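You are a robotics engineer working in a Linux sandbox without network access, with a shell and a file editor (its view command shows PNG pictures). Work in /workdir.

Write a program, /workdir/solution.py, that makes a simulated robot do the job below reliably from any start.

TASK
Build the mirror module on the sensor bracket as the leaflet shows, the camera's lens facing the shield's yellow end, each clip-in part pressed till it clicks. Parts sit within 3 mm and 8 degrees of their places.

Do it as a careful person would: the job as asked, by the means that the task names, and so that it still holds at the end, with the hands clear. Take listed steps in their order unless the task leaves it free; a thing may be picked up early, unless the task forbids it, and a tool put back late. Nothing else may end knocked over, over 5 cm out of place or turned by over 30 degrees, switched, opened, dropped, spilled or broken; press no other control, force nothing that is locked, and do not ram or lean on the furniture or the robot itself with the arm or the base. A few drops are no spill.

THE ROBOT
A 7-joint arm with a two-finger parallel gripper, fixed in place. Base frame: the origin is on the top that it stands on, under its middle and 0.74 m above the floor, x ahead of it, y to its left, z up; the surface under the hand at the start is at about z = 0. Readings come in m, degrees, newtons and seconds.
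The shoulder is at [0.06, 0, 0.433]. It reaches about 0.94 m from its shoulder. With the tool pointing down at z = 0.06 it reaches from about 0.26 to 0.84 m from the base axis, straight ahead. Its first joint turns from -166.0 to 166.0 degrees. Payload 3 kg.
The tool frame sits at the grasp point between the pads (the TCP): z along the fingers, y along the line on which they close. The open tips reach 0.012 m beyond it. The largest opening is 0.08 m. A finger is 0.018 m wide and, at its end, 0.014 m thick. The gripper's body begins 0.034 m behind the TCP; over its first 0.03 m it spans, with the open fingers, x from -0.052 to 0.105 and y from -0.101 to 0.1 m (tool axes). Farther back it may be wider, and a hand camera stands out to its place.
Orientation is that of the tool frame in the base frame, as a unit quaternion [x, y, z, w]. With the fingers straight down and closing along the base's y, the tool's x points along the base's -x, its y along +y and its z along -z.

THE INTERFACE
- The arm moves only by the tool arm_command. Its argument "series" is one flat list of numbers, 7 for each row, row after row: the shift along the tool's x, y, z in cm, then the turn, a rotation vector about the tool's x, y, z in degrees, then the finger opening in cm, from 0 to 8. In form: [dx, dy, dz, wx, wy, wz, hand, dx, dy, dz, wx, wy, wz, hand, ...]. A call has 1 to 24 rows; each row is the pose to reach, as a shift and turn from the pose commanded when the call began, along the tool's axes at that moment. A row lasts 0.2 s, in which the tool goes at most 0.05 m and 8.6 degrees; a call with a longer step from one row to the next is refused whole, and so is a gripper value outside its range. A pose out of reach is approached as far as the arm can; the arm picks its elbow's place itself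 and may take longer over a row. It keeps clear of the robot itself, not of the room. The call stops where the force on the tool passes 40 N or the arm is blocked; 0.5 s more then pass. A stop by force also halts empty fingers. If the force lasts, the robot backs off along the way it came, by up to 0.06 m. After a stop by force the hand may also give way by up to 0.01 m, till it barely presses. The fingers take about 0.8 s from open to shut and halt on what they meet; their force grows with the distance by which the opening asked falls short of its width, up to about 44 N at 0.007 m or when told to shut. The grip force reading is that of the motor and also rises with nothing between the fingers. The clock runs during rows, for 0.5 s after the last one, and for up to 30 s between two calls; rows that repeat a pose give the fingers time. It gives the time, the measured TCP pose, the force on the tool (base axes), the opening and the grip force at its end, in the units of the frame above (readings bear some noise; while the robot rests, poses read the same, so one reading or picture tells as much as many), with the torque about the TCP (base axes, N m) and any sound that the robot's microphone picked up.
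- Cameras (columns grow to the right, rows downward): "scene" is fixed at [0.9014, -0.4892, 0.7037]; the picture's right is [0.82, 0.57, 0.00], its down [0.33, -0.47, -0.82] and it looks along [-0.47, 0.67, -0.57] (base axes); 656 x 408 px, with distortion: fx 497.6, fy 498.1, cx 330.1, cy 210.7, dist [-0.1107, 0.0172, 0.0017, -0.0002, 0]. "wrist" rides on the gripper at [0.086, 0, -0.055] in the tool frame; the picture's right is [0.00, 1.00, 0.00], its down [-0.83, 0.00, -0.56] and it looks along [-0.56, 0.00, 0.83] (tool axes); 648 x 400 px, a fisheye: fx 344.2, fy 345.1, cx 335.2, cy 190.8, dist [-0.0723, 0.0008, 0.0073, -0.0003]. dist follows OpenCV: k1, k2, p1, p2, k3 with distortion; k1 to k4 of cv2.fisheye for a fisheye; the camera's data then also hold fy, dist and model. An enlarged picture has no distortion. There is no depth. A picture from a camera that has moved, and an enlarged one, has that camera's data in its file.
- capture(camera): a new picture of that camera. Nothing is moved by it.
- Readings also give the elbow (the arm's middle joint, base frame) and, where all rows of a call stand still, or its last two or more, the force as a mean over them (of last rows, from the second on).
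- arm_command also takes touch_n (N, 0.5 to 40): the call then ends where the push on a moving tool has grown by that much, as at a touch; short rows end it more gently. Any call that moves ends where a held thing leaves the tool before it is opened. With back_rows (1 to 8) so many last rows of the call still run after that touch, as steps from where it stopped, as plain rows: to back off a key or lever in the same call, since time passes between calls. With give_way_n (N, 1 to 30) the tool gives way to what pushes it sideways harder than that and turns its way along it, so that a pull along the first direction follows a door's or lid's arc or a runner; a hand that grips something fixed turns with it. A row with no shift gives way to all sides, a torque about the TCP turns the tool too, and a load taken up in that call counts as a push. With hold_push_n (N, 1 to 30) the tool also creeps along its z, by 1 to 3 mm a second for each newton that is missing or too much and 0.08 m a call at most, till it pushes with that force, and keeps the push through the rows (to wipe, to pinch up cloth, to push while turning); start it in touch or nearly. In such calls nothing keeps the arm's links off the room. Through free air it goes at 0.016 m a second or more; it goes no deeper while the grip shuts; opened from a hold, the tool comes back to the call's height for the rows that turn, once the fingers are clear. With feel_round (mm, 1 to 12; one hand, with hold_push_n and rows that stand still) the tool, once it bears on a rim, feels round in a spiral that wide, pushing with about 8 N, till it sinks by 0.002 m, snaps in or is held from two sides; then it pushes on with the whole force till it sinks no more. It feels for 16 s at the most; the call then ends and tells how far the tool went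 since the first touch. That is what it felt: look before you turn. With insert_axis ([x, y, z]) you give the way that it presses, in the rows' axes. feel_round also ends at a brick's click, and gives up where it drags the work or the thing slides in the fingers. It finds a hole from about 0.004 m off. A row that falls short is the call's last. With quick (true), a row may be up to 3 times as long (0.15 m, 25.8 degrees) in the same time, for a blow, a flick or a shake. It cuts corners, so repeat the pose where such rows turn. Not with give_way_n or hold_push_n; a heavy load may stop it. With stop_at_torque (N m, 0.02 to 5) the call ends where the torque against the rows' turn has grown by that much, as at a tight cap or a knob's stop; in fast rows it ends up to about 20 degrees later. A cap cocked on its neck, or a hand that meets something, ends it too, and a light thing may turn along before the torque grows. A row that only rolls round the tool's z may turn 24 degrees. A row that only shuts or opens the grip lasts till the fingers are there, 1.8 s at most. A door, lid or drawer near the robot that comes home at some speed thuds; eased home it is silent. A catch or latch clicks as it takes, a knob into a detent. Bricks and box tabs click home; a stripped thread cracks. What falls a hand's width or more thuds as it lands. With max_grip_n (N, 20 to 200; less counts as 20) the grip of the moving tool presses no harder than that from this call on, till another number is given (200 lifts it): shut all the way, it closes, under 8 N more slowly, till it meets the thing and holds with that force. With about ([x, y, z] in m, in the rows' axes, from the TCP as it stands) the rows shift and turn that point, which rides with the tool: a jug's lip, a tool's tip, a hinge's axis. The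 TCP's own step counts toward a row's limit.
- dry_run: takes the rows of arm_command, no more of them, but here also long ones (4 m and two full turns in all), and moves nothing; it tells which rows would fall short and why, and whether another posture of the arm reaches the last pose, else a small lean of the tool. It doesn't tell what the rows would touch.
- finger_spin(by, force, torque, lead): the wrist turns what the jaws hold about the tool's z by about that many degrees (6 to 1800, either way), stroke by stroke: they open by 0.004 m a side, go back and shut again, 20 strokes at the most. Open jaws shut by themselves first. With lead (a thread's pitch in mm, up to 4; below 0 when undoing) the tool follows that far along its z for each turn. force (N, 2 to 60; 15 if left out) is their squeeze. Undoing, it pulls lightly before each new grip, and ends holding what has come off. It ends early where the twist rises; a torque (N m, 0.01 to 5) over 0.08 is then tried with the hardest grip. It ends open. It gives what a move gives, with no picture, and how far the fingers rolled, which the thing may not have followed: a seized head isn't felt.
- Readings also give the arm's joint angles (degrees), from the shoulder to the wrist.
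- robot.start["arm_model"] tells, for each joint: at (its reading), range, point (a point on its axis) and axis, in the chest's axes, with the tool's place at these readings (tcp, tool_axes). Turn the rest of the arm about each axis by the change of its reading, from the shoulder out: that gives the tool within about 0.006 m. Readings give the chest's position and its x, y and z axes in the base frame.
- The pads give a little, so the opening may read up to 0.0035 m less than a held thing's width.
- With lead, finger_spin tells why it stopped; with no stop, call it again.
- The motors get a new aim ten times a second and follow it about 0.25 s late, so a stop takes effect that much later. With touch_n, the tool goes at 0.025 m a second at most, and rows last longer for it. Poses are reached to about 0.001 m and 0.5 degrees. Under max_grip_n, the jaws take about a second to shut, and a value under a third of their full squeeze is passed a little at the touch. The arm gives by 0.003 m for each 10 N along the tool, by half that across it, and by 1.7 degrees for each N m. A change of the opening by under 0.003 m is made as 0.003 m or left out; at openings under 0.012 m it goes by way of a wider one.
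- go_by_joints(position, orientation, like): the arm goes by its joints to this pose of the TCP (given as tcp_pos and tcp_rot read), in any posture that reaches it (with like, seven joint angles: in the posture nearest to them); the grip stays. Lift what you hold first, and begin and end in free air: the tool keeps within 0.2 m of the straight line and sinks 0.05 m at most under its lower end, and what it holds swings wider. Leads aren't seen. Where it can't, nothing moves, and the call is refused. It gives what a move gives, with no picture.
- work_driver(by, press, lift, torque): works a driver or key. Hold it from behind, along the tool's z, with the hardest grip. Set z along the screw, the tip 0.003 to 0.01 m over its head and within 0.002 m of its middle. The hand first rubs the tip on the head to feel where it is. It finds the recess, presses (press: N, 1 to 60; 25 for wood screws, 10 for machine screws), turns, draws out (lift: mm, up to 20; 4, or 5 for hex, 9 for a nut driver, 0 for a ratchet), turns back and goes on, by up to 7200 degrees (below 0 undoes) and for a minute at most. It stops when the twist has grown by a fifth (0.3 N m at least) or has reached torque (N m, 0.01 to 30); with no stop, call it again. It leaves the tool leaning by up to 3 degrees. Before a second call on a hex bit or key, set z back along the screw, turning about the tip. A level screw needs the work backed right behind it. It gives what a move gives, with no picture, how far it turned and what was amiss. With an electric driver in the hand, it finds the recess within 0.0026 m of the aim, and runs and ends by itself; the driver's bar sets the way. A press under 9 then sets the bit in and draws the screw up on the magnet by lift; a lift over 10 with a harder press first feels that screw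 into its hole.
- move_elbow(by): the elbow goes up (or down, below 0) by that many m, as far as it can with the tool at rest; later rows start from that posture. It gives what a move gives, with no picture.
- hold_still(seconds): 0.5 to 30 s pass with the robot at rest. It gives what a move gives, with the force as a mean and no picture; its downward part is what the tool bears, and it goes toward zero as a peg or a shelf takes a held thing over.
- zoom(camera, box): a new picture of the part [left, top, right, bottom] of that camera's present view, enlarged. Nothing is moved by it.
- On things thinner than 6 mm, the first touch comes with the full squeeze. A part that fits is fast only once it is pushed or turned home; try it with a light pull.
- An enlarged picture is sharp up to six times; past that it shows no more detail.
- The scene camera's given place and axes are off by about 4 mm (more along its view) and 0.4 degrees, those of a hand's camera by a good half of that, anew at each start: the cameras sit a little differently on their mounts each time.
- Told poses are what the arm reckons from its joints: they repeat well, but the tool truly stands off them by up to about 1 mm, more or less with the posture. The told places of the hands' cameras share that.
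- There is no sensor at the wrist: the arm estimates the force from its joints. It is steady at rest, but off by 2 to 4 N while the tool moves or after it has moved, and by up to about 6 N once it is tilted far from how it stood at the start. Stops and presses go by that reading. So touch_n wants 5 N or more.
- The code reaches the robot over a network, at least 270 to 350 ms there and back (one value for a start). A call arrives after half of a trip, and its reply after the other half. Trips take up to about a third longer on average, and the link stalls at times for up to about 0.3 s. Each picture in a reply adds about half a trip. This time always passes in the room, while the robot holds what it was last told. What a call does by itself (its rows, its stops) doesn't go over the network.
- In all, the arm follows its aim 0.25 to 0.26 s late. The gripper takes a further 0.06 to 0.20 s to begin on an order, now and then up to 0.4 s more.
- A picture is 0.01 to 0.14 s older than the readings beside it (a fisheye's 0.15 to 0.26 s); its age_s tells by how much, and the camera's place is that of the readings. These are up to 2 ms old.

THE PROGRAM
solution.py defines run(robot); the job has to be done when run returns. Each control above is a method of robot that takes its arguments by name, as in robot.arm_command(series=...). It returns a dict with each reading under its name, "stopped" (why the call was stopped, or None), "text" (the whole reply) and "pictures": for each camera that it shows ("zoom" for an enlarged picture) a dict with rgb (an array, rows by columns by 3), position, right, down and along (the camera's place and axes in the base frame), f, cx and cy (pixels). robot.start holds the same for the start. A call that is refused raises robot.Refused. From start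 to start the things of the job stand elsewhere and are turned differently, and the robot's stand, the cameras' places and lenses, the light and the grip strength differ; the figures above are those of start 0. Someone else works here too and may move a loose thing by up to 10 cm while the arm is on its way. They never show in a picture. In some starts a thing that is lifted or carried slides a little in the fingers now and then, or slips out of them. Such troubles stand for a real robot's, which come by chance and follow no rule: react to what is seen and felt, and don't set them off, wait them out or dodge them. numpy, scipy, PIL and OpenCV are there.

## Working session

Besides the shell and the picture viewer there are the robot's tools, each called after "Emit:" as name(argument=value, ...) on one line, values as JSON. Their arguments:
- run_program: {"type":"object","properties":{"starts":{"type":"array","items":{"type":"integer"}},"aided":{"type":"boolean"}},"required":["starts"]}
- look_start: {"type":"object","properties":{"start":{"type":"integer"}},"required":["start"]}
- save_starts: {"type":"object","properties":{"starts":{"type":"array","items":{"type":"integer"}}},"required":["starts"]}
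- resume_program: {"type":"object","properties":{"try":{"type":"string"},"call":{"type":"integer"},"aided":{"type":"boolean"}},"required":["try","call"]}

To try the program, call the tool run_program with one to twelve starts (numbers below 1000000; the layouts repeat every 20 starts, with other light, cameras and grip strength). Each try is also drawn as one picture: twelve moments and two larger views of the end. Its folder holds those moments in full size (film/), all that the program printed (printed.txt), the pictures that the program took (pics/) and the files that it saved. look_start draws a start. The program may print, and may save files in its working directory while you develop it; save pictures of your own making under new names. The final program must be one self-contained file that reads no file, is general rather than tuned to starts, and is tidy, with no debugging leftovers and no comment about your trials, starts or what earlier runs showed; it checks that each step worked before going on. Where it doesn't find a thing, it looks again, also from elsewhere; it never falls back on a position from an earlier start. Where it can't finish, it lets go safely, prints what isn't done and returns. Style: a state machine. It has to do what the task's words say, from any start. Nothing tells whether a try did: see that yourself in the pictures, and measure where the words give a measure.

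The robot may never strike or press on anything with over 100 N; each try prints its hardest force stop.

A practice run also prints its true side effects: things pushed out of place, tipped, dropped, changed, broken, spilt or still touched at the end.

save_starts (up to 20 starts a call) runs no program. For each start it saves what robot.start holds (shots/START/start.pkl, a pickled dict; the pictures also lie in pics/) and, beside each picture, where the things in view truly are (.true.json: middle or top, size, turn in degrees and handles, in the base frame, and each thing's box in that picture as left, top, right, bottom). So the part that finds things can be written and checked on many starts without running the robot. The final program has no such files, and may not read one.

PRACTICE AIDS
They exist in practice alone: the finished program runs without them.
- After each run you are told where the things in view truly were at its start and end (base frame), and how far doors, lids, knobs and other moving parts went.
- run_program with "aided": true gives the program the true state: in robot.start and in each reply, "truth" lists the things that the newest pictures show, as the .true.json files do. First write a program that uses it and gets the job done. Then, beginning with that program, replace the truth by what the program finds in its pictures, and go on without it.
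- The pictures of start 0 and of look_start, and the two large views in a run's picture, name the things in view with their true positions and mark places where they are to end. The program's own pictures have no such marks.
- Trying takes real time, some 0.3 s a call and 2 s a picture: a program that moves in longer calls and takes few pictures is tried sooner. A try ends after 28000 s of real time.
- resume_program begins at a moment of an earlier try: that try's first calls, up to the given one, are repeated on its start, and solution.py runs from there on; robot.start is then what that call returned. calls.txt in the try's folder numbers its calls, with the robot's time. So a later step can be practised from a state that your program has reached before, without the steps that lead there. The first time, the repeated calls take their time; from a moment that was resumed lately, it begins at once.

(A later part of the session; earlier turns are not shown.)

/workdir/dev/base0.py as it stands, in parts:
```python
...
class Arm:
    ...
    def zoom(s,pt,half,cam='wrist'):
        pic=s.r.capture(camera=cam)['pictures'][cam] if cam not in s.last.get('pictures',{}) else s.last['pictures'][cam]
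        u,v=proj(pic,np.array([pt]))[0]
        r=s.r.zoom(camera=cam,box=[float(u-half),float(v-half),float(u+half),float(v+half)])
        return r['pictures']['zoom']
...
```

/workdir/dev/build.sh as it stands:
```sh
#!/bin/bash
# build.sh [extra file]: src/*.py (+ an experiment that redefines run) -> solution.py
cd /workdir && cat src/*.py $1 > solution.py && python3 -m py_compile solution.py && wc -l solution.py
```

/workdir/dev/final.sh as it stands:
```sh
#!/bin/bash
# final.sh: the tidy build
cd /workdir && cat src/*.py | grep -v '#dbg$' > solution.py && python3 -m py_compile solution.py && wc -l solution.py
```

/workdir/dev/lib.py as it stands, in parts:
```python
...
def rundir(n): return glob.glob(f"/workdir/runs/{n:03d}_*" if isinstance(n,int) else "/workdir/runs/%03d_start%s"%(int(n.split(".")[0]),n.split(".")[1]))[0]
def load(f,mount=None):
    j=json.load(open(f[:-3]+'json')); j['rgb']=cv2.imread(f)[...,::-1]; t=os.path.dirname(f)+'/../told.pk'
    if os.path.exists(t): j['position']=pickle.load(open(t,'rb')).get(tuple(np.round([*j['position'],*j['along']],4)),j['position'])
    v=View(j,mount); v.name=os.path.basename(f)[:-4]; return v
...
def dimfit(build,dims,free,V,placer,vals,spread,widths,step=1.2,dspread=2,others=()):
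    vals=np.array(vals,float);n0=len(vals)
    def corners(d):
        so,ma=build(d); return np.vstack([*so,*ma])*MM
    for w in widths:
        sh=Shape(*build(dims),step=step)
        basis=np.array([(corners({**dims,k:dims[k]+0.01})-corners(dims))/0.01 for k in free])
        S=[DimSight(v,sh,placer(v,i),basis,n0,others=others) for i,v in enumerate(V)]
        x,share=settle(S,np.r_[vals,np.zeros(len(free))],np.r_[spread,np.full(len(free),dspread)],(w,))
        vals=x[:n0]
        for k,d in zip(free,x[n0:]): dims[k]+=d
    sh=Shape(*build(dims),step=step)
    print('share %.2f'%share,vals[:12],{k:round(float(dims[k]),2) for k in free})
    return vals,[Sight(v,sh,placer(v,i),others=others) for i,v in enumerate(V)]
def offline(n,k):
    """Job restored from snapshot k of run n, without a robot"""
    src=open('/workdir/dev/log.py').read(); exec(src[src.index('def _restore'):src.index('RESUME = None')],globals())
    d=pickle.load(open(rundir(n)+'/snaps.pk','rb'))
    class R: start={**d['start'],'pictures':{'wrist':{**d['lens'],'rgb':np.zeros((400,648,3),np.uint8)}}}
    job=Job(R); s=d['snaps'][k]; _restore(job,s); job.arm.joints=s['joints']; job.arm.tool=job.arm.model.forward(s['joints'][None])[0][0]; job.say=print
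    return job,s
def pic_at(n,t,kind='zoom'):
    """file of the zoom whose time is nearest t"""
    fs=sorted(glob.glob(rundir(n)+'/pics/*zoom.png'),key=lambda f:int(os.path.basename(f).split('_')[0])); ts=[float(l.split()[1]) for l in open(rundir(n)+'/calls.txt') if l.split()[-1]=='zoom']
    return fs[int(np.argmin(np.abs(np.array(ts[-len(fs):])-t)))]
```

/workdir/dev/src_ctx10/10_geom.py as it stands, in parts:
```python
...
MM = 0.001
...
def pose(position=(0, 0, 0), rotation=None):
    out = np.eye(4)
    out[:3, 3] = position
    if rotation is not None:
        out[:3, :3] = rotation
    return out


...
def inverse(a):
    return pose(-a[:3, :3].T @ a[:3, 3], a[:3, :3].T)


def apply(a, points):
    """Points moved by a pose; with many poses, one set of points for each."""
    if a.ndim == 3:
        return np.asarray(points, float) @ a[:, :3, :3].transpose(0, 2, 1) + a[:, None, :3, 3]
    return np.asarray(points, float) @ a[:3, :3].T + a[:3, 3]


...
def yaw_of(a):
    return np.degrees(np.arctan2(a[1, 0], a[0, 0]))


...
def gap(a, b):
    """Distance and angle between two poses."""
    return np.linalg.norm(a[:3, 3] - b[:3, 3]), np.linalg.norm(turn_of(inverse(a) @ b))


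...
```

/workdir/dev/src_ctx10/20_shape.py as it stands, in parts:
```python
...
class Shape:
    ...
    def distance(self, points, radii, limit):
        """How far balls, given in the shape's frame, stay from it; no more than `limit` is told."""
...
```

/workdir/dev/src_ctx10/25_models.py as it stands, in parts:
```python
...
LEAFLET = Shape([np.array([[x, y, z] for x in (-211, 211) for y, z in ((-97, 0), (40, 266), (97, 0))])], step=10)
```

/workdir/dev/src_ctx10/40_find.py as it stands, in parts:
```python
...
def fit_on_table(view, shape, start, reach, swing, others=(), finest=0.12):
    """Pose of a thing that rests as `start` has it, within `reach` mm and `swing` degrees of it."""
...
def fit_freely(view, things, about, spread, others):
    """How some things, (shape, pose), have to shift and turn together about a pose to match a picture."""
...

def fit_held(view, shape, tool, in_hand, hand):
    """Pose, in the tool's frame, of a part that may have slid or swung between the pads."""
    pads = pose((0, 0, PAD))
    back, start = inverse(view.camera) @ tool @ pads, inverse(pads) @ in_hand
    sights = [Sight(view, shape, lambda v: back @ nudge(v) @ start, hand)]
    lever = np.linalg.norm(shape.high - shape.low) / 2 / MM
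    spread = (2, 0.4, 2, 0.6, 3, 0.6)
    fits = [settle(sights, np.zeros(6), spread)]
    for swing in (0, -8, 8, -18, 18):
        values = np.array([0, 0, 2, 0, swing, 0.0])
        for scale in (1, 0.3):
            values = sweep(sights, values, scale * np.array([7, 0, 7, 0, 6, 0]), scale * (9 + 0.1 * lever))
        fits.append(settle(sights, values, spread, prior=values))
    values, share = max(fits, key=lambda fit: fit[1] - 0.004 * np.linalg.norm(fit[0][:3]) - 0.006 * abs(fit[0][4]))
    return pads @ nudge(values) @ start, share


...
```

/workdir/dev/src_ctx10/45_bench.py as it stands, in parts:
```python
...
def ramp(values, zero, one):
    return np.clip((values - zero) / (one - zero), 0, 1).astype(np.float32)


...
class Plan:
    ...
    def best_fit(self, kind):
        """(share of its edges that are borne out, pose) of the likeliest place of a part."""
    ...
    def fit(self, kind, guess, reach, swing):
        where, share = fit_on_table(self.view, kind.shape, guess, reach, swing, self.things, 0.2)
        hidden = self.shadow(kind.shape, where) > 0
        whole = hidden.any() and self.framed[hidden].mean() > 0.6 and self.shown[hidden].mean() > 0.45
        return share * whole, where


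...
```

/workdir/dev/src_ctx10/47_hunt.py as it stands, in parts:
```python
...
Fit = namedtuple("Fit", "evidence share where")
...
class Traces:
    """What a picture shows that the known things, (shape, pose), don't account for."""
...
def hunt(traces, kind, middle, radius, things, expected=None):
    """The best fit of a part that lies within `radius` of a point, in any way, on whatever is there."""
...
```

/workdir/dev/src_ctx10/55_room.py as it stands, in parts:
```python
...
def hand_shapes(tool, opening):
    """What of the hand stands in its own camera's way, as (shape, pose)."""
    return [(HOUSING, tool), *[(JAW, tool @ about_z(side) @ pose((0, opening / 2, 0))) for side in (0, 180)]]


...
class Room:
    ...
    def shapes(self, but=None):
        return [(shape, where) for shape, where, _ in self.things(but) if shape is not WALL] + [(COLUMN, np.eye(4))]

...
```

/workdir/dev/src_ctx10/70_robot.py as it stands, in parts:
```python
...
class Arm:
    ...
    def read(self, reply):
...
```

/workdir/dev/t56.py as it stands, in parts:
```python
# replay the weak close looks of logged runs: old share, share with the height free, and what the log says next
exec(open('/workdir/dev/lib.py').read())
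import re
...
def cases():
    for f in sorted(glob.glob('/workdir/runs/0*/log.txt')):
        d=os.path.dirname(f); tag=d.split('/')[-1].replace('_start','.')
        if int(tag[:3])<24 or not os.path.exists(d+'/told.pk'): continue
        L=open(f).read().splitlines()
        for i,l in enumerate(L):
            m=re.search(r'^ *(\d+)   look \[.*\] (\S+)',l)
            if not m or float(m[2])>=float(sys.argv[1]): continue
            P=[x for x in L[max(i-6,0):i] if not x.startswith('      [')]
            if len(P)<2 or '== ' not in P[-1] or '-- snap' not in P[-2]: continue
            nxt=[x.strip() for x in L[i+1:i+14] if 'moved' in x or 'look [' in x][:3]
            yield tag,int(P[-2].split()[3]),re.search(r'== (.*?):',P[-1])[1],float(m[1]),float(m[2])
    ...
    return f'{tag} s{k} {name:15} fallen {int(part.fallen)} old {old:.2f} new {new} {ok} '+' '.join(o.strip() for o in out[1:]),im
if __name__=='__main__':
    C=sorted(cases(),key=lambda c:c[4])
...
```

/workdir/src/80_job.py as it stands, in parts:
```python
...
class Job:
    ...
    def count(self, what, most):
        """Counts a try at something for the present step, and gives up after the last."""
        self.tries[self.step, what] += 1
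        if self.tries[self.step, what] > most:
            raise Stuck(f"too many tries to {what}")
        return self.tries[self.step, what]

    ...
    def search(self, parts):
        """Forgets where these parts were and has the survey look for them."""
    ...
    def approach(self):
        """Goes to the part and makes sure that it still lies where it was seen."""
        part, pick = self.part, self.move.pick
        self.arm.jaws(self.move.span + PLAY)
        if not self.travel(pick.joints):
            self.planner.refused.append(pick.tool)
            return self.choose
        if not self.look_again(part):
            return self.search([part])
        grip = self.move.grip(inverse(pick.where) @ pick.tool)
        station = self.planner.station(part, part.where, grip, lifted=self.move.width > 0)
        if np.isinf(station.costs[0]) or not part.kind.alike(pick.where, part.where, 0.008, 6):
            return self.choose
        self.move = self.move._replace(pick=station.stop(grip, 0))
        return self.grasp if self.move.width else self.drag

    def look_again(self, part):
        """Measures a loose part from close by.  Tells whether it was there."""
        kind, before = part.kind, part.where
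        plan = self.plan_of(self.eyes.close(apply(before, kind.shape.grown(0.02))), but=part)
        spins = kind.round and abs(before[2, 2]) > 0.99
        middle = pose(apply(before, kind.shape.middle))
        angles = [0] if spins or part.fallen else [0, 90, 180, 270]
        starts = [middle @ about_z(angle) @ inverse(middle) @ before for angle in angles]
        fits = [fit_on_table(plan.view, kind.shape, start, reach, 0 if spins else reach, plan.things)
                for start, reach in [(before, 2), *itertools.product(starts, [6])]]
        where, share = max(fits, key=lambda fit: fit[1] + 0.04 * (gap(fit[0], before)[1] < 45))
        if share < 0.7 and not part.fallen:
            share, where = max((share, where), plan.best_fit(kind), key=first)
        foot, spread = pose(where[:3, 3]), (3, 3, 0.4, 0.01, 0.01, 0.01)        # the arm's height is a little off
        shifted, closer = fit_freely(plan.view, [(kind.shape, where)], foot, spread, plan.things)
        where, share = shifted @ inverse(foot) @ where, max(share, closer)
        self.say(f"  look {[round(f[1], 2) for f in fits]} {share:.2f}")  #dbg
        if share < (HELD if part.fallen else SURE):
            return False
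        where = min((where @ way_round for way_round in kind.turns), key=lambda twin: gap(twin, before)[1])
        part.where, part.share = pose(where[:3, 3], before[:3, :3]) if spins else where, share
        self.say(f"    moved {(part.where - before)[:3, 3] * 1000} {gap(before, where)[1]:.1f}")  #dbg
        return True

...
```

View /workdir/pics/looks.png

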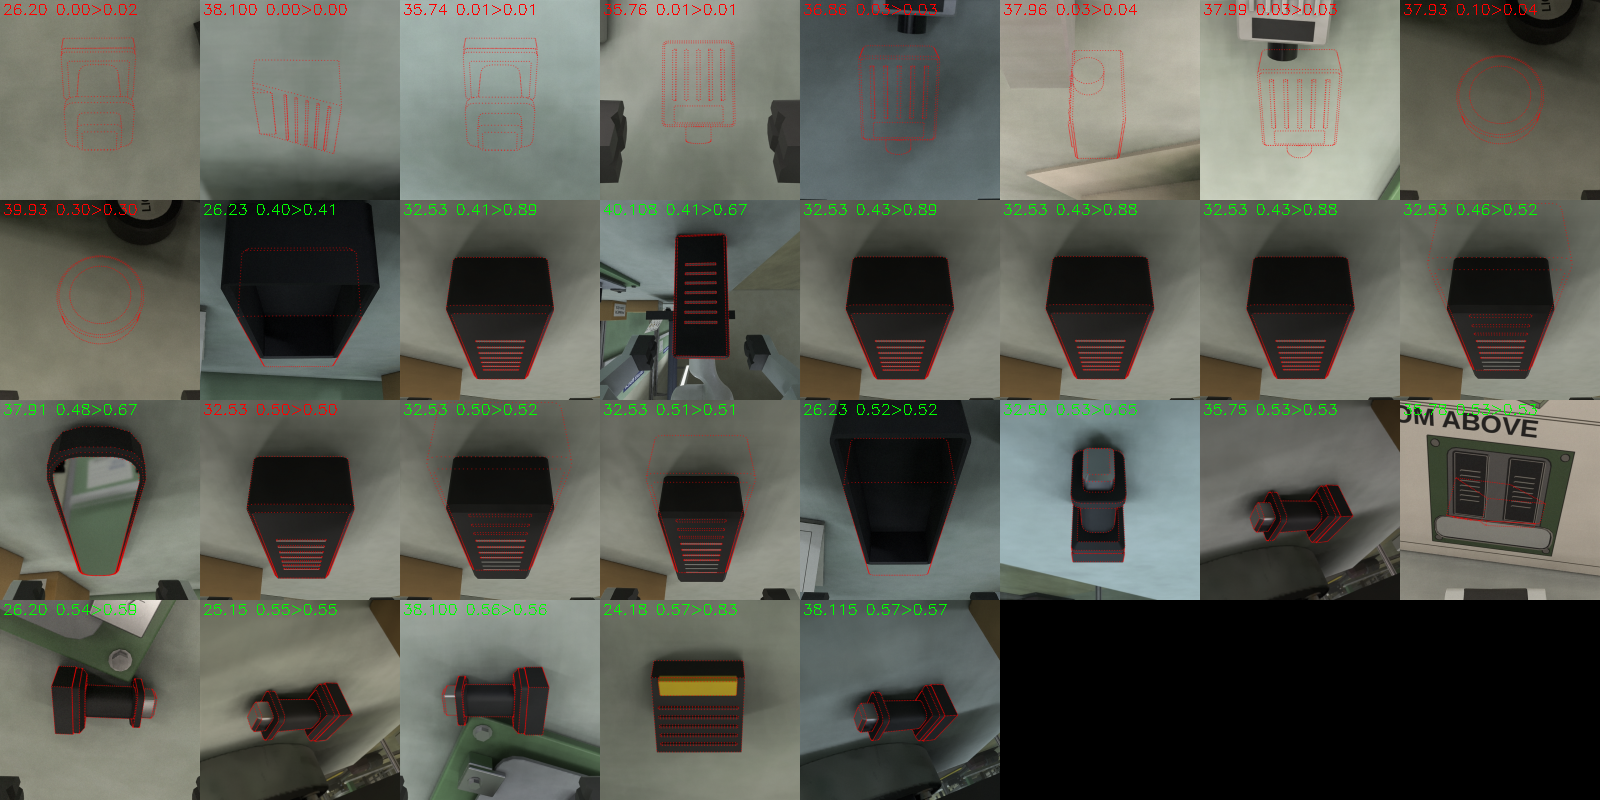

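```bash
cd /workdir && python3 - <<'E'
p='/workdir/src/80_job.py'; s=open(p).read()
old=s[s.index('        fits = [fit_on_table(plan.view, kind.shape, start, reach, 0 if spins'):s.index('        self.say(f"  look {[round')]
new='''        rough = [fit_on_table(plan.view, kind.shape, start, reach, 0 if spins else reach, plan.things)[0]
                 for start, reach in [(before, 2), *itertools.product(starts, [6])]]
        fits = [fit_in_height(plan.view, kind.shape, where, plan.things) for where in rough]
        where, share = max(fits, key=lambda fit: fit[1] + 0.04 * (gap(fit[0], before)[1] < 45))
        elsewhere = plan.best_fit(kind)[1] if share < 0.7 and not part.fallen else None
        if elsewhere is not None:
            fits = [(where, share), fit_in_height(plan.view, kind.shape, elsewhere, plan.things)]
            where, share = max(fits, key=lambda fit: fit[1])
'''
s=s.replace(old,new)
old='''        if not self.look_again(part):
            return self.search([part])
        grip ='''
new='''        if not self.look_again(part):
            if self.count("see the part from close by", 20) > 1:
                self.planner.refused.append(pick.tool)
            return self.search([part])
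        grip ='''
assert old in s
s=s.replace(old,new); open(p,'w').write(s)
p='/workdir/src/40_find.py'; s=open(p).read()
s=s.replace('''def fit_held(''','''def fit_in_height(view, shape, where, others):
    """Refines the pose of a thing on the table, allowing for the arm's small error in height."""
    foot = pose(where[:3, 3])
    shifted, share = fit_freely(view, [(shape, where)], foot, (3, 3, 0.4, 0.01, 0.01, 0.01), others)
    return shifted @ inverse(foot) @ where, share


def fit_held(''')
open(p,'w').write(s)
E
OMP_NUM_THREADS=1 python3 dev/t56.py 0.58; grep -n "snap 14 call" -B28 -A22 runs/035_start78/log.txt | cut -c1-170
```

```text
026.20 s69 mirror stem     fallen 0 old 0.00 new 0.02 False 
038.100 s2 glare shield    fallen 0 old 0.00 new 0.00 False 
035.74 s33 mirror stem     fallen 0 old 0.01 new 0.01 False 
035.76 s2 lane camera     fallen 0 old 0.01 new 0.01 False 
036.86 s0 lane camera     fallen 0 old 0.03 new 0.03 False 
037.96 s15 lane camera     fallen 1 old 0.03 new 0.04 False 
037.99 s0 lane camera     fallen 0 old 0.03 new 0.03 False 
037.93 s8 light sensor    fallen 0 old 0.10 new 0.03 False 
039.93 s0 light sensor    fallen 0 old 0.30 new 0.21 False 
026.23 s66 sensor cover    fallen 1 old 0.40 new 0.41 True moved [ 1.664 -3.557 -0.207] 0.0
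032.53 s19 sensor cover    fallen 0 old 0.41 new 0.89 True moved [0.26  0.009 1.008] 0.1
040.108 s49 sensor cover    fallen 1 old 0.41 new 0.79 True moved [ 0.577 -1.334 -0.758] 1.7
032.53 s14 sensor cover    fallen 0 old 0.43 new 0.89 True moved [0.327 0.068 0.967] 0.1
032.53 s15 sensor cover    fallen 0 old 0.43 new 0.88 True moved [ 0.341 -0.296  1.017] 0.1
032.53 s18 sensor cover    fallen 0 old 0.43 new 0.88 True moved [-0.014 -0.298  0.87 ] 0.1
032.53 s17 sensor cover    fallen 0 old 0.46 new 0.90 True moved [0.148 0.134 0.721] 0.1
037.91 s22 mirror head     fallen 0 old 0.48 new 0.67 True moved [2.465 0.106 0.687] 0.1
032.53 s16 sensor cover    fallen 0 old 0.50 new 0.89 True moved [ 0.193 -0.122  0.662] 0.1
032.53 s20 sensor cover    fallen 0 old 0.50 new 0.89 True moved [ 0.31  -0.017  0.691] 0.1
032.53 s21 sensor cover    fallen 0 old 0.51 new 0.51 True moved [-0.091  0.09   0.025] 0.0
026.23 s67 sensor cover    fallen 1 old 0.52 new 0.52 True moved [ 2.67  -7.038  0.265] 0.0
032.50 s28 mirror stem     fallen 0 old 0.53 new 0.65 True moved [-1.191  0.854  0.51 ] 0.1
035.75 s16 mirror stem     fallen 0 old 0.53 new 0.52 True moved [0.127 0.408 0.079] 0.1
035.78 s14 glare shield    fallen 1 old 0.53 new 0.53 True moved [ 0.296  1.222 -0.015] 0.2
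026.20 s63 mirror stem     fallen 0 old 0.54 new 0.54 True moved [-0.541  0.325  0.023] 3.0
025.15 s2 mirror stem     fallen 0 old 0.55 new 0.55 True moved [ 1.128  0.442 -0.064] 0.2
038.100 s23 mirror stem     fallen 0 old 0.56 new 0.49 False 
024.18 s2 glare shield    fallen 0 old 0.57 new 0.75 True moved [-0.479  1.12   1.037] 0.1
038.115 s16 mirror stem     fallen 0 old 0.57 new 0.57 True moved [ 0.084  0.1   -0.05 ] 0.0
68- 252 == lane camera: cost 1.4 w 36 lean 10 > 0 seat True tilt 10 > 0
69- 260   look [0.78, 0.78] 0.78
70- 260     moved [-0.3   0.05  0.78] 0.1
71- 268   grasp off [-0.04  0.95 -0.11] width 35.3
72- 277   in hand 0.84 [ 0.37 -0.39  0.08] [-0.23  0.27 -0.15] snap 9
73- 277   seat 0.73 [ 0.31 -0.07 -0.25] [-0.14 -0.08 -0.01]
74- 283   over [ 0.26 -0.02  7.88] [-0.08 -0.01  0.1 ]
75- 285   press [-0.14 -0.12  1.68] [0.  0.1 1.1] 0
76- 287   press [ 0.06 -0.22  1.48] [-2.8  0.5  9.5] 0
77- 289   press [ 0.06 -0.22  1.38] [-4.6  0.8 15.2] 0
78- 291   press [-0.04 -0.22  1.28] [-4.   1.1 19.6] 0
79- 293   press [-0.04 -0.32  0.48] [-5.   1.5 25.4] 1
80- 300   seat 0.75 [ 0.32 -0.22  0.01] [-0.08 -0.11 -0.01]
81- 300   check 0.80 [-0.1  -0.09  0.29] [ 0.14  0.15 -0.2 ]
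82- 300 -- snap 10 call 150
83- 300 == glare shield: cost 2.7 w 36 lean 12 > 12 seat True tilt 0 > 0
84- 309   look [0.66, 0.66, 0.14, 0.32, 0.13] 0.77
85- 309     moved [-0.41  2.5   0.87] 0.1
86- 318   grasp off [ 0.01 -0.3   0.11] width 35.2
87-      [328] stopped in row 3: the held thing left the tool; the commanded pose is now the measured one
88- 328   in B frame [-0.04  0.06  0.08] from 0.244 to 0.034 call 162
89- 328   LOST at [ 0.52 -0.05  0.08] stopped in row 3: the held thing left the tool; the commanded pose is now the measured one
90- 334 survey: 4637 open, worth 0.97, missing ['glare shield']
91- 339    leads [(0.3, array([ 0.51, -0.12]), 0.14)]
92- 339   -- examine snap 12 call 168
93- 357   examine glare shield [ 0.51 -0.12  0.  ] r 0.14 views 3 share 0.50 [ 0.65 -0.03  0.03] tilt 132
94- 357   -- examine snap 13 call 178
95- 379   examine glare shield [ 0.65 -0.03  0.03] r 0.02 views 3 share 0.58 [ 0.67 -0.03  0.04] tilt 123
96: 379 -- snap 14 call 188
97- 379 == glare shield: cost 4.2 w 0 lean 56 > 56 seat False tilt 123 > 123
98- 396   look [0.53, 0.53] 0.53
99- 396     moved [ 0.3   1.22 -0.02] 0.2
100- 408   drag touch [  0.16  -0.14 -15.74] [-0.3  1.2 -0.3]
101- 436   drag end [  0.39  -1.16 -48.26] [ 0.8 -0.1  5.2]
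102- 441   look [0.1, 0.06] 0.10
103- 441 survey: 4637 open, worth 0.97, missing ['glare shield']
104- 446    leads [(0.3, array([ 0.51, -0.12]), 0.14), (np.float64(0.49), array([ 1.12, -0.32]), np.float64(0.112))]
105- 446   -- examine snap 15 call 209
106- 468   examine glare shield [ 0.51 -0.12  0.  ] r 0.14 views 3 share 0.41 [ 0.52 -0.05  0.03] tilt 77
107- 468   -- examine snap 16 call 220
108- 497   examine glare shield [ 0.52 -0.05  0.03] r 0.02 views 3 share 0.85 [ 0.51 -0.05  0.03] tilt 0
109- 497 -- snap 17 call 231
110- 497 == glare shield: cost 0.8 w 36 lean 0 > 0 seat True tilt 0 > 0
111- 506   look [0.69, 0.69] 0.69
112- 506     moved [ 0.   -0.46  0.14] 0.1
113- 514   grasp off [-0.54  0.24  0.13] width 35.3
114- 523   in hand 0.77 [ 0.37 -0.31 -0.29] [ 0.09 -1.22 -0.15] snap 18
115- 523   seat 0.87 [ 0.27 -0.56 -0.11] [-0.22  0.01 -0.05]
116- 529   over [0.05 0.22 6.62] [ 0.1  -0.2   0.19]
117- 530   press [0.15 0.32 3.82] [-0.3  0.   0.5] 0
118- 532   press [0.55 0.62 2.32] [-2.   0.   6.3] 0
```

```bash
cd /workdir && python3 - <<'E'
p='/workdir/src/80_job.py'; s=open(p).read()
old=s[s.index('        rough = [fit_on_table(plan.view, kind.shape, start, reach, 0 if spins'):s.index('        self.say(f"  look {[round')]
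new='''        fits = [fit_on_table(plan.view, kind.shape, start, reach, 0 if spins else reach, plan.things)
                for start, reach in [(before, 2), *itertools.product(starts, [6])]]
        if max(share for _, share in fits) < 0.7 and not part.fallen:
            fits.append(plan.best_fit(kind)[::-1])
        fits = [fit_in_height(plan.view, kind.shape, *fit, plan.things) for fit in fits if fit[0] is not None]
        where, share = max(fits, key=lambda fit: fit[1] + 0.04 * (gap(fit[0], before)[1] < 45))
'''
s=s.replace(old,new); open(p,'w').write(s)
p='/workdir/src/40_find.py'; s=open(p).read()
old=s[s.index('def fit_in_height('):s.index('def fit_held(')]
s=s.replace(old,'''def fit_in_height(view, shape, where, share, others):
    """Refines a fit on the table, allowing for the arm's small error in height, which shows from close by."""
    foot = pose(where[:3, 3])
    shifted, closer = fit_freely(view, [(shape, where)], foot, (3, 3, 0.4, 0.01, 0.01, 0.01), others)
    return shifted @ inverse(foot) @ where, max(share, closer)


''')
open(p,'w').write(s)
E
OMP_NUM_THREADS=1 python3 dev/t56.py 0.58 | tail -21; cat src/47_hunt.py
```

```text
039.93 s0 light sensor    fallen 0 old 0.30 new 0.30 False 
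026.23 s66 sensor cover    fallen 1 old 0.40 new 0.41 True moved [ 1.664 -3.557 -0.207] 0.0
032.53 s19 sensor cover    fallen 0 old 0.41 new 0.89 True moved [0.26  0.009 1.008] 0.1
040.108 s49 sensor cover    fallen 1 old 0.41 new 0.79 True moved [ 0.577 -1.334 -0.758] 1.7
032.53 s14 sensor cover    fallen 0 old 0.43 new 0.89 True moved [0.327 0.068 0.967] 0.1
032.53 s15 sensor cover    fallen 0 old 0.43 new 0.88 True moved [ 0.341 -0.296  1.017] 0.1
032.53 s18 sensor cover    fallen 0 old 0.43 new 0.88 True moved [-0.014 -0.298  0.87 ] 0.1
032.53 s17 sensor cover    fallen 0 old 0.46 new 0.90 True moved [0.148 0.134 0.721] 0.1
037.91 s22 mirror head     fallen 0 old 0.48 new 0.67 True moved [2.465 0.106 0.687] 0.1
032.53 s16 sensor cover    fallen 0 old 0.50 new 0.89 True moved [ 0.193 -0.122  0.662] 0.1
032.53 s20 sensor cover    fallen 0 old 0.50 new 0.89 True moved [ 0.31  -0.017  0.691] 0.1
032.53 s21 sensor cover    fallen 0 old 0.51 new 0.51 True moved [-0.091  0.09   0.025] 0.0
026.23 s67 sensor cover    fallen 1 old 0.52 new 0.52 True moved [ 2.67  -7.038  0.265] 0.0
032.50 s28 mirror stem     fallen 0 old 0.53 new 0.65 True moved [-1.191  0.854  0.51 ] 0.1
035.75 s16 mirror stem     fallen 0 old 0.53 new 0.53 True moved [0.127 0.408 0.079] 0.1
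035.78 s14 glare shield    fallen 1 old 0.53 new 0.53 True moved [ 0.296  1.222 -0.015] 0.2
026.20 s63 mirror stem     fallen 0 old 0.54 new 0.59 True moved [-0.543  0.33   0.024] 3.1
025.15 s2 mirror stem     fallen 0 old 0.55 new 0.55 True moved [ 1.128  0.442 -0.064] 0.2
038.100 s23 mirror stem     fallen 0 old 0.56 new 0.56 True moved [-0.138 -0.11   0.277] 0.1
024.18 s2 glare shield    fallen 0 old 0.57 new 0.83 True moved [-0.479  1.12   1.037] 0.1
038.115 s16 mirror stem     fallen 0 old 0.57 new 0.57 True moved [ 0.084  0.1   -0.05 ] 0.0


# ------------------------------------------------------------------- finding a part that has fallen

BINS, STROKES = 8, 48       # directions into which edges are sorted; points of an outline
WINDOW = 12                 # an outline lies within so many cells of its middle
QUARTERS = poses(np.zeros((24, 3)), Rotation.create_group("O").as_matrix())

Fit = namedtuple("Fit", "evidence share where")


def globe(half_turns):
    """Directions, twelve degrees apart, on so many half turns of a sphere (none: on a meridian)."""
    found = []
    for polar in np.radians(np.arange(0, 181, 12)):
        count = max(round(15 * half_turns * np.sin(polar)), 1)
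        found += [(np.sin(polar) * np.cos(way), np.sin(polar) * np.sin(way), np.cos(polar))
                  for way in np.arange(count) * np.pi * half_turns / count]
    return np.array(found)


def bin_of(directions):
    return np.rint(np.arctan2(directions[..., 1], directions[..., 0]) * BINS / np.pi).astype(int) % BINS


class Traces:
    """What a picture shows that the known things, (shape, pose), don't account for."""

    def __init__(self, view, things, tone):
        self.view, self.things = view, things
        smooth, du, dv = view.slopes(0.9)
        sharpness = np.hypot(du, dv) - np.hypot(*view.slopes(2.0)[1:])
        channel = np.argmax(sharpness, axis=2)[..., None]
        du, dv, sharpness = (np.take_along_axis(image, channel, 2)[..., 0] * 1e4 / (smooth.mean(axis=2) + 40)
                             for image in (du, dv, sharpness))
        edges = cv2.Canny(du.astype(np.int16), dv.astype(np.int16), 130, 260, L2gradient=True) > 0
        grain = cv2.medianBlur(np.uint8(np.minimum(np.hypot(du, dv), 150)), 31)
        edges &= (sharpness > 90) & (np.hypot(du, dv) > 3.0 * grain)
        ways = bin_of(np.stack([-dv, du], axis=-1))
        known = np.zeros((BINS, *edges.shape), np.uint8)
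        for k, (shape, where) in enumerate(things):
            local = inverse(view.camera) @ where
            index = Sight(view, shape, lambda _: local, things[:k] + things[k + 1:]).in_sight(None, 9999)
            ends = [view.pixels(apply(local, shape.points[index] + side * shape.tangents[index])) for side in (-MM, MM)]
            for a, b, way in zip(*np.rint(ends).astype(int), bin_of(ends[1] - ends[0])):
                cv2.line(known[way], a, b, 1, 3)
        near = [[(way + turn_) % BINS for turn_ in (-1, 0, 1)] for way in range(BINS)]
        fresh = np.array([edges & (ways == way) & ~known[near[way]].any(axis=0) for way in range(BINS)])
        self.edges = fresh.any(axis=0).astype(np.float32)
        self.distances = np.array([cv2.distanceTransform(np.uint8(~fresh[bins].any(axis=0)), cv2.DIST_L2, 3)
                                   for bins in near])
        self.tone = tones_of(smooth, np.percentile(smooth[::4, ::4], 70, axis=(0, 1)))[tone]

    def scale(self, point):
        """Pixels to a metre at a point."""
        return self.view.focal[0] / max(apply(inverse(self.view.camera), point)[2], 0.05)

    def tone_at(self, points):
        pixels = self.view.project(points)
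        u, v = pixels[self.view.shows(pixels)].astype(int).T
        return self.tone[v, u]

    def promise(self, spots, size):
        """How much the picture looks like a part of this size at each spot."""
        blur = 0.55 * size * self.scale(spots.mean(axis=0))
        edges, tone = (cv2.GaussianBlur(image, (0, 0), blur) for image in (self.edges, self.tone))
        pixels = self.view.project(spots)
        shown = self.view.shows(pixels)
        u, v = (pixels * shown[:, None]).astype(int).T
        return np.where(shown, (edges * blur)[v, u] * (0.1 + np.sqrt(tone[v, u])), 0.05)

    def strokes(self, outlines, rotations, places):
        """Pixels and direction bins of the part's outline, in each of these poses of its middle."""
        points, tangents = outlines(rotations, self.view.camera[:3, 3] - places.mean(axis=0))
        pixels = self.view.project(points + places[:, None])
        return pixels, bin_of(self.view.project(points + places[:, None] + MM * tangents) - pixels)

    def scores(self, outlines, rotations, places, tolerance):
        """For each pose, the share of the outline that has edges near it."""
        pixels, ways = self.strokes(outlines, rotations, places)
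        shown = self.view.shows(pixels)
        u, v = np.rint(pixels * shown[:, None]).astype(int).T
        apart = self.distances[ways, v, u] / max(tolerance * self.scale(places[0]), 1.5)
        return np.where(shown, np.exp(-apart**2), 0.3).reshape(-1, STROKES).mean(axis=1)

    def all_scores(self, outlines, rotations, spots, cell):
        """The same, coarsely, for every rotation at every one of some spots that are close together."""
        middle = spots.mean(axis=0)
        origin, stride, side = self.view.project(middle)[0], cell * self.scale(middle), 2 * WINDOW + 1
        pixels, ways = self.strokes(outlines, rotations, middle[None])
        u, v = (np.clip(np.rint((pixels - origin) / stride), -WINDOW, WINDOW).astype(int) + WINDOW).T
        templates = csr_matrix((np.full(len(ways), 1 / STROKES, np.float32), (ways * side + v) * side + u,
                                np.arange(0, len(ways) + 1, STROKES)), (len(rotations), BINS * side**2))
        shifts, which = np.unique(np.rint((self.view.project(spots) - origin) / stride), axis=0, return_inverse=True)
        window = np.stack(np.meshgrid(*[np.arange(-WINDOW, WINDOW + 1)] * 2), axis=-1).reshape(-1, 1, 2)
        apart = np.vstack([sample(distance, origin + stride * (window + shifts)) for distance in self.distances])
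        return np.ascontiguousarray((templates @ np.exp(-(apart / stride)**2).astype(np.float32)).T)[which.ravel()]


def outlines_of(shape):
    """A function that gives points and tangents of the shape's outline, for rotations and a way to the eye."""
    ways = globe(2)
    table = [shape.outline_from(shape.middle + way) for way in ways]
    table = np.array([index[np.linspace(0, len(index) - 1, STROKES).astype(int)] for index in table])

    def outlines(rotations, to_eye):
        index = table[np.argmax(to_eye @ rotations @ ways.T, axis=1)]
        return [vectors[index] @ rotations.transpose(0, 2, 1)
                for vectors in (shape.points - shape.middle, shape.tangents)]
    return outlines


def polish(traces, outlines, rotations, places, cell):
    """Moves each of many poses of a part's middle, by ever smaller steps, to where its outline fits best."""
    chance, brood = np.random.default_rng(0), 20
    for scale in 0.78**np.arange(8):
        steps = chance.normal(size=(brood, 6)) * scale * np.repeat([0.5 * cell, 4], 3) * (np.arange(brood) > 0)[:, None]
        turns = Rotation.from_rotvec(steps[:, 3:], degrees=True).as_matrix()
        rotations = (rotations[:, None] @ turns).reshape(-1, 3, 3)
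        places = (places[:, None] + steps[:, :3]).reshape(-1, 3)
        scores = sum(trace.scores(outlines, rotations, places, cell * scale) for trace in traces).reshape(-1, brood)
        order = np.argsort(-scores.max(axis=1))[:max(len(scores) * 3 // 4, 24)]
        best = order * brood + np.argmax(scores[order], axis=1)
        rotations, places = rotations[best], places[best]
    return poses(places, rotations)


def fit_anyhow(traces, shape, start):
    """Fit of a part that may be a little off in every way."""
    middle = pose(apply(start, shape.middle))

    def placer(view):
        back = inverse(view.camera) @ middle
        return lambda values: back @ nudge(values) @ inverse(middle) @ start

    sights = [Sight(trace.view, shape, placer(trace.view), trace.things) for trace in traces]
    values, share = settle(sights, np.zeros(6), (4, 4, 4, 6, 6, 6), (shape.size * 30, 0.5, 0.3, 0.2))
    where = middle @ nudge(values) @ inverse(middle) @ start
    inner = apply(where, shape.middle + 0.85 * (shape.points - shape.middle))
    tones = np.concatenate([trace.tone_at(inner[sight.in_sight(values, 9999)]) for trace, sight in zip(traces, sights)])
    whole = sum(len(shape.seen_from(apply(inverse(where), trace.view.camera[:3, 3]))) for trace in traces)
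    if VERBOSE: print(f"      tone {tones.sum() / max(len(tones), 1):.2f} seen {len(tones) / max(whole, 1):.2f} share {share:.2f}")  #dbg
    share *= ramp(len(tones) / max(whole, 1), 0.15, 0.35) * ramp(tones.sum() / max(len(tones), 1), 0.03, 0.13)
    return Fit((share - 0.3) * len(tones), share, where)


def best_of(traces, kind, middles, most):
    """The best fit from the first few different ones of these poses of the part's middle."""
    tried = []
    for guess in middles @ pose(-kind.shape.middle):
        if len(tried) < most and not any(kind.alike(guess, other, kind.shape.size / 5, 15) for other in tried):
            tried.append(guess)
    fits = [fit_anyhow(traces, kind.shape, guess) for guess in tried]
    if VERBOSE: print("   ", (middles[0, :3, 3] * 1000).round(), " ".join(f"{f.share:.2f}/{f.evidence:.0f}" for f in fits))  #dbg
    return max(fits, key=first)


def hunt(traces, kind, middle, radius, things, expected=None):
    """The best fit of a part that lies within `radius` of a point, in any way, on whatever is there."""
    shape, cell = kind.shape, kind.shape.size / 8
    across = np.arange(-radius - cell, radius + cell, cell)
    up = np.arange(np.min(shape.high - shape.low) / 2 - cell, 0.11, cell)
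    spots = middle * [1, 1, 0] + np.stack(np.meshgrid(across, across, up), axis=-1).reshape(-1, 3)
    room = spots[:, 2].copy()
    for other, where in things:
        room = np.minimum(room, other.distance(apply(inverse(where), spots), 0 * room, shape.size))
    spots = spots[(room > 0) & (room < shape.size)]
    promise = np.prod([trace.promise(spots, shape.size) for trace in traces], axis=0)
    ways = globe(0 if kind.round else 2 / len(kind.turns))
    tilts = [Rotation.align_vectors([UP], [way])[0].as_matrix() for way in ways]
    rotations = np.array([turn([0, 0, yaw]) @ tilt for tilt in tilts for yaw in range(0, 360, 12)])
    lowest = np.min(rotations[:, 2] @ (shape.hull - shape.middle).T, axis=1)
    outlines = outlines_of(shape)
    fits = [] if expected is None else [fit_anyhow(traces, shape, expected)]
    while len(fits) < 8 and promise.any() and not any(fit.share > 0.6 for fit in fits):
        apart = np.abs((spots - spots[np.argmax(promise)]) * [1, 1, 0.7]).max(axis=1) / cell
        near = spots[apart < 6.5]
        promise *= ramp(apart, 6.5, 14)
        scores = sum(trace.all_scores(outlines, rotations, near, cell) for trace in traces)
        scores[near[:, 2:] + lowest < -1.5 * cell] = 0
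        order = np.argsort(-scores.max(axis=0))[:160]
        places = near[np.argmax(scores[:, order], axis=0)]
        fits.append(best_of(traces, kind, polish(traces, outlines, rotations[order], places, cell), 3))
    turned = max(fits, key=first).where @ pose(shape.middle) @ QUARTERS
    fits.append(best_of(traces, kind, polish(traces, outlines, turned[:, :3, :3], turned[:, :3, 3], cell), 8))
    return max(fits, key=first)
VERBOSE = False  #dbg
```

```bash
cd /workdir && grep -n "def distance" -A16 src/20_shape.py; grep -n "def ramp" -A5 src/*.py; grep -n "def shapes" -A14 src/55_room.py; grep -ln "hunt(" dev/*.py; cat > dev/t57.py <<'E'
# replay examine of RUN.START snap k from the run's own pictures
exec(open('/workdir/dev/lib.py').read())
def replay(tag,k):
    job,s=offline(tag,k); d=rundir(tag); part=job.parts[s['which']]
    F=sorted(glob.glob(d+'/pics/*zoom.png'),key=lambda f:int(os.path.basename(f).split('_')[0]))
    C=[l.split() for l in open(d+'/calls.txt')]; Z=[int(c[0]) for c in C if c[3]=='zoom'][-len(F):]
    V=[load(f,job.eyes.mount) for f,n in zip(F,Z) if n>s['call']][:3]
    things=job.room.shapes(but=part)
    traces=[Traces(v,things+hand_shapes(v.camera@inverse(job.eyes.place@job.eyes.mount),0.08),part.kind.tone) for v in V]
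    _,share,where=hunt(traces,part.kind,s['middle'],s['radius'],things,part.where)
    pts=apply(inverse(job.room.leaflet)@where,part.kind.shape.hull)
    return share,apply(where,part.kind.shape.middle),LEAFLET.distance(pts,np.zeros(len(pts)),1.0).min()*1000,job.room.leaflet
if __name__=='__main__':
    for a in sys.argv[1:]:
        tag,k=a.split(':'); r=replay(tag,int(k)); print(a,'share %.2f'%r[0],r[1],'to leaflet %.1f mm'%r[2],r[3][:2,3],yaw_of(r[3]))
E
OMP_NUM_THREADS=1 python3 dev/t57.py 35.78:12 35.78:13 35.78:15 35.78:16
```

```text
138:    def distance(self, points, radii, limit):
139-        """How far balls, given in the shape's frame, stay from it; no more than `limit` is told."""
140-        out = np.full(len(points), limit)
141-        index = np.flatnonzero(beyond(points, self.low, self.high) - radii < limit)
142-        for bounds, planes in zip(self.bounds, self.planes) if len(index) else ():
143-            boxed = beyond(points[index], *bounds)
144-            close = boxed - radii[index] < out[index]
145-            near = index[close]
146-            flat = np.max(points[near] @ planes[:, :3].T + planes[:, 3], axis=1)
147-            out[near] = np.minimum(out[near], np.where(flat > 0, np.maximum(flat, boxed[close]), flat) - radii[near])
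148-        return out
src/45_bench.py:13:def ramp(values, zero, one):
src/45_bench.py-14-    return np.clip((values - zero) / (one - zero), 0, 1).astype(np.float32)
src/45_bench.py-15-
src/45_bench.py-16-
src/45_bench.py-17-def tones_of(rgb, table):
src/45_bench.py-18-    """How far each pixel shows each tone, judged against the table's colour."""
73:    def shapes(self, but=None):
74-        return [(shape, where) for shape, where, _ in self.things(but) if shape is not WALL] + [(COLUMN, np.eye(4))]
75-
76-    def clearance(self, points, radii, things, table=True):
77-        """For each set of balls, the room left between it and these things."""
78-        flat, radii = points.reshape(-1, 3), np.broadcast_to(radii, points.shape[:2]).ravel()
79-        out = np.minimum(flat[:, 2] - radii - self.floor, NEAR) if table else np.full(len(flat), NEAR)
80-        low, high = flat.min(axis=0, initial=9), flat.max(axis=0, initial=-9)
81-        for shape, where, margin in things:
82-            corners = apply(where, shape.hull)
83-            reach = radii.max(initial=0) + margin + NEAR
84-            if np.all((corners.min(axis=0) - reach < high) & (corners.max(axis=0) + reach > low)):
85-                near = np.flatnonzero(flat[:, 2] - radii < corners[:, 2].max() + margin + NEAR)
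86-                apart = shape.distance(apply(inverse(where), flat[near]), radii[near] + margin, NEAR)
87-                out[near] = np.minimum(out[near], apart)
dev/final_a.py
dev/t21.py
dev/t30.py
35.78:12 share 0.50 [ 0.649 -0.033  0.026] to leaflet -14.9 mm [0.638 0.124] -49.32906928394742
35.78:13 share 0.58 [ 0.666 -0.03   0.039] to leaflet -23.6 mm [0.638 0.124] -49.32906928394742
35.78:15 share 0.46 [ 0.516 -0.042  0.045] to leaflet 101.8 mm [0.638 0.124] -49.32906928394742
35.78:16 share 0.85 [ 0.514 -0.048  0.035] to leaflet 92.8 mm [0.638 0.124] -49.32906928394742
```

```bash
cd /workdir && python3 - <<'E'
p='/workdir/src/47_hunt.py'; s=open(p).read()
old='''    return Fit((share - 0.3) * len(tones), share, where)
'''
new='''    for other, there in traces[0].things:
        if other is LEAFLET:                # what seems to reach into the leaflet is printed on it
            corners = apply(inverse(there) @ where, shape.hull)
            share *= ramp(other.distance(corners, np.zeros(len(corners)), 1.0).min(), -12 * MM, -6 * MM)
    return Fit((share - 0.3) * len(tones), share, where)
'''
assert old in s; open(p,'w').write(s.replace(old,new))
E
OMP_NUM_THREADS=1 python3 dev/t57.py 35.78:12 35.78:13 35.78:15 35.78:16
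cat > dev/t58.py <<'E'
# every logged examine of runs >= 31 again with the present code
exec(open('/workdir/dev/t57.py').read().split("if __name__")[0])
import re
from multiprocessing import Pool
def cases():
    for f in sorted(glob.glob('/workdir/runs/0*/log.txt')):
        tag=f.split('/')[-2].replace('_start','.')
        if int(tag[:3])<31 or int(tag[:3])==39 or tag=='037.93': continue
        L=open(f).read()
        for m in re.finditer(r'-- examine snap (\d+) call \d+\n(?: {6}.*\n)* *\d+   examine (.*?) \[.*views (\d) share (\S+)',L):
            if m[3]=='3': yield tag,int(m[1]),m[2],float(m[4])
def one(c):
    try: return c,replay(c[0],c[1])
    except Exception as e: return c,repr(e)
if __name__=='__main__':
    with Pool(2) as p: R=p.map(one,list(cases()),1)
    print(len(R),'examines; nearest to the leaflet among finds:',sorted(round(r[2]) for c,r in R if not isinstance(r,str) and r[0]>0.5)[:8])
    for c,r in R:
        if isinstance(r,str) or (r[0]>0.5)!=(c[3]>0.5): print(c,r if isinstance(r,str) else (round(float(r[0]),2),r[1],round(r[2])))
E
time OMP_NUM_THREADS=1 timeout 560 python3 dev/t58.py
```

```text
35.78:12 share 0.68 [ 0.518 -0.044  0.025] to leaflet 87.2 mm [0.638 0.124] -49.32906928394742
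35.78:13 share 0.43 [ 0.653 -0.03   0.019] to leaflet -5.4 mm [0.638 0.124] -49.32906928394742
35.78:15 share 0.46 [ 0.516 -0.042  0.045] to leaflet 101.8 mm [0.638 0.124] -49.32906928394742
35.78:16 share 0.85 [ 0.514 -0.048  0.035] to leaflet 92.8 mm [0.638 0.124] -49.32906928394742
175 examines; nearest to the leaflet among finds: [15, 24, 24, 33, 49, 50, 50, 50]
('035.78', 12, 'glare shield', 0.5) (0.68, array([ 0.518, -0.044,  0.025]), 87)
('035.78', 13, 'glare shield', 0.58) (0.43, array([ 0.653, -0.03 ,  0.019]), -5)
real	6m13.663s
user	11m54.432s
sys	0m15.092s
```

```bash
cd /workdir; dev/build.sh dev/log.py; python3 -c "import ast;ast.parse(open('solution.py').read())"; diff -r dev/src_ctx10 src
```

```text
2555 solution.py
diff -r dev/src_ctx10/40_find.py src/40_find.py
77a78,84
> def fit_in_height(view, shape, where, share, others):
>     """Refines a fit on the table, allowing for the arm's small error in height, which shows from close by."""
>     foot = pose(where[:3, 3])
>     shifted, closer = fit_freely(view, [(shape, where)], foot, (3, 3, 0.4, 0.01, 0.01, 0.01), others)
>     return shifted @ inverse(foot) @ where, max(share, closer)
> 
> 
diff -r dev/src_ctx10/47_hunt.py src/47_hunt.py
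143a144,147
>     for other, there in traces[0].things:
>         if other is LEAFLET:                # what seems to reach into the leaflet is printed on it
>             corners = apply(inverse(there) @ where, shape.hull)
>             share *= ramp(other.distance(corners, np.zeros(len(corners)), 1.0).min(), -12 * MM, -6 * MM)
diff -r dev/src_ctx10/80_job.py src/80_job.py
334a335,336
>             if self.count("see the part from close by", 20) > 1:
>                 self.planner.refused.append(pick.tool)
352a355,357
>         if max(share for _, share in fits) < 0.7 and not part.fallen:
>             fits.append(plan.best_fit(kind)[::-1])
>         fits = [fit_in_height(plan.view, kind.shape, *fit, plan.things) for fit in fits if fit[0] is not None]
354,355d358
<         if share < 0.7 and not part.fallen:
<             share, where = max((share, where), plan.best_fit(kind), key=first)
360,364c363
<         if spins:
<             where = pose(where[:3, 3], before[:3, :3])
<         foot, spread = pose(where[:3, 3]), (3, 3, 0.4, 0.01, 0.01, 0.01)
<         shifted, _ = fit_freely(plan.view, [(kind.shape, where)], foot, spread, plan.things)
<         part.where, part.share = shifted @ inverse(foot) @ where, share
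---
>         part.where, part.share = pose(where[:3, 3], before[:3, :3]) if spins else where, share
```

Emit:
run_program(starts=[131,53,78], aided=false)

```text
start 131: the program ran to its end; ended at 609 s after 310 calls; force stops 0; side effects: none; picture: runs/043_start131/film.png
truly, at the start (base frame, m): sensor lens middle [0.605, 0.143, 0.006], turned 42.0 degrees; glare shield middle [0.297, 0.07, 0.011], turned 16.0 degrees; lane camera middle [0.367, 0.105, 0.011], turned 104.0 degrees; light sensor middle [0.442, 0.074, 0.008], turned 116.0 degrees; humidity sensor middle [0.691, -0.005, 0.009], turned -77.0 degrees; sensor cover middle [0.244, 0.26, 0.018], turned 149.0 degrees; sensor cover middle [0.066, 0.28, 0.018], turned -67.0 degrees; mirror stem middle [0.597, 0.245, 0.012], turned 18.0 degrees; mirror head middle [0.813, 0.357, 0.013], turned 72.0 degrees
truly, at the end (base frame, m): sensor cover middle [0.483, 0.3, 0.04], turned -180.0 degrees; sensor cover middle [0.397, 0.3, 0.04], turned 0.0 degrees; mirror stem middle [0.44, 0.203, 0.053], turned 0.0 degrees; mirror head middle [0.44, 0.203, 0.087], turned 180.0 degrees; leaflet middle [0.453, 0.539, 0.133], turned -11.0 degrees
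The mirror module is built.
step 9

start 53: the program ran to its end; ended at 617 s after 310 calls; force stops 0; side effects: none; picture: runs/043_start53/film.png
truly, at the start (base frame, m): sensor lens middle [0.296, -0.019, 0.006], turned 170.0 degrees; glare shield middle [0.548, 0.359, 0.011], turned -113.0 degrees; lane camera middle [0.607, 0.275, 0.011], turned 115.0 degrees; light sensor middle [0.167, 0.1, 0.008], turned -151.0 degrees; humidity sensor middle [0.42, 0.012, 0.009], turned 78.0 degrees; sensor cover middle [0.693, 0.315, 0.018], turned -140.0 degrees; sensor cover middle [0.785, 0.398, 0.018], turned -10.0 degrees; mirror stem middle [0.324, 0.076, 0.012], turned 48.0 degrees; mirror head middle [0.364, -0.159, 0.013], turned 170.0 degrees; leaflet middle [0.762, 0.007, 0.133], turned -124.0 degrees
truly, at the end (base frame, m): sensor cover middle [0.568, 0.144, 0.04], turned -135.0 degrees; sensor cover middle [0.507, 0.083, 0.04], turned 45.0 degrees; mirror stem middle [0.469, 0.182, 0.053], turned -135.0 degrees; mirror head middle [0.468, 0.182, 0.087], turned -135.0 degrees; leaflet middle [0.762, 0.007, 0.133], turned -124.0 degrees
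The mirror module is built.
step 9

start 78: the program ran to its end; ended at 991 s after 481 calls; force stops 0; side effects: none; picture: runs/043_start78/film.png
truly, at the start (base frame, m): sensor lens middle [0.418, -0.323, 0.006], turned 100.0 degrees; glare shield middle [0.282, -0.078, 0.011], turned 103.0 degrees; lane camera middle [0.236, 0.202, 0.011], turned -89.0 degrees; light sensor middle [0.651, -0.236, 0.008], turned -140.0 degrees; humidity sensor middle [0.708, -0.415, 0.009], turned 60.0 degrees; sensor cover middle [0.318, -0.243, 0.018], turned -125.0 degrees; sensor cover middle [0.266, 0.062, 0.018], turned -163.0 degrees; mirror stem middle [0.718, -0.18, 0.012], turned 24.0 degrees; mirror head middle [0.819, -0.34, 0.013], turned 96.0 degrees; leaflet middle [0.638, 0.123, 0.133], turned -50.0 degrees
truly, at the end (base frame, m): light sensor middle [0.57, -0.113, 0.042], turned -164.0 degrees; humidity sensor middle [0.53, -0.153, 0.031], turned -45.0 degrees; sensor cover middle [0.318, -0.243, 0.018], turned -125.0 degrees; sensor cover middle [0.493, -0.069, 0.04], turned 135.0 degrees; mirror stem middle [0.718, -0.18, 0.012], turned 24.0 degrees; mirror head middle [0.819, -0.34, 0.013], turned 96.0 degrees
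Not fitted: sensor cover, mirror stem, mirror head (too many tries to fetch the sensor cover).
step 6
```

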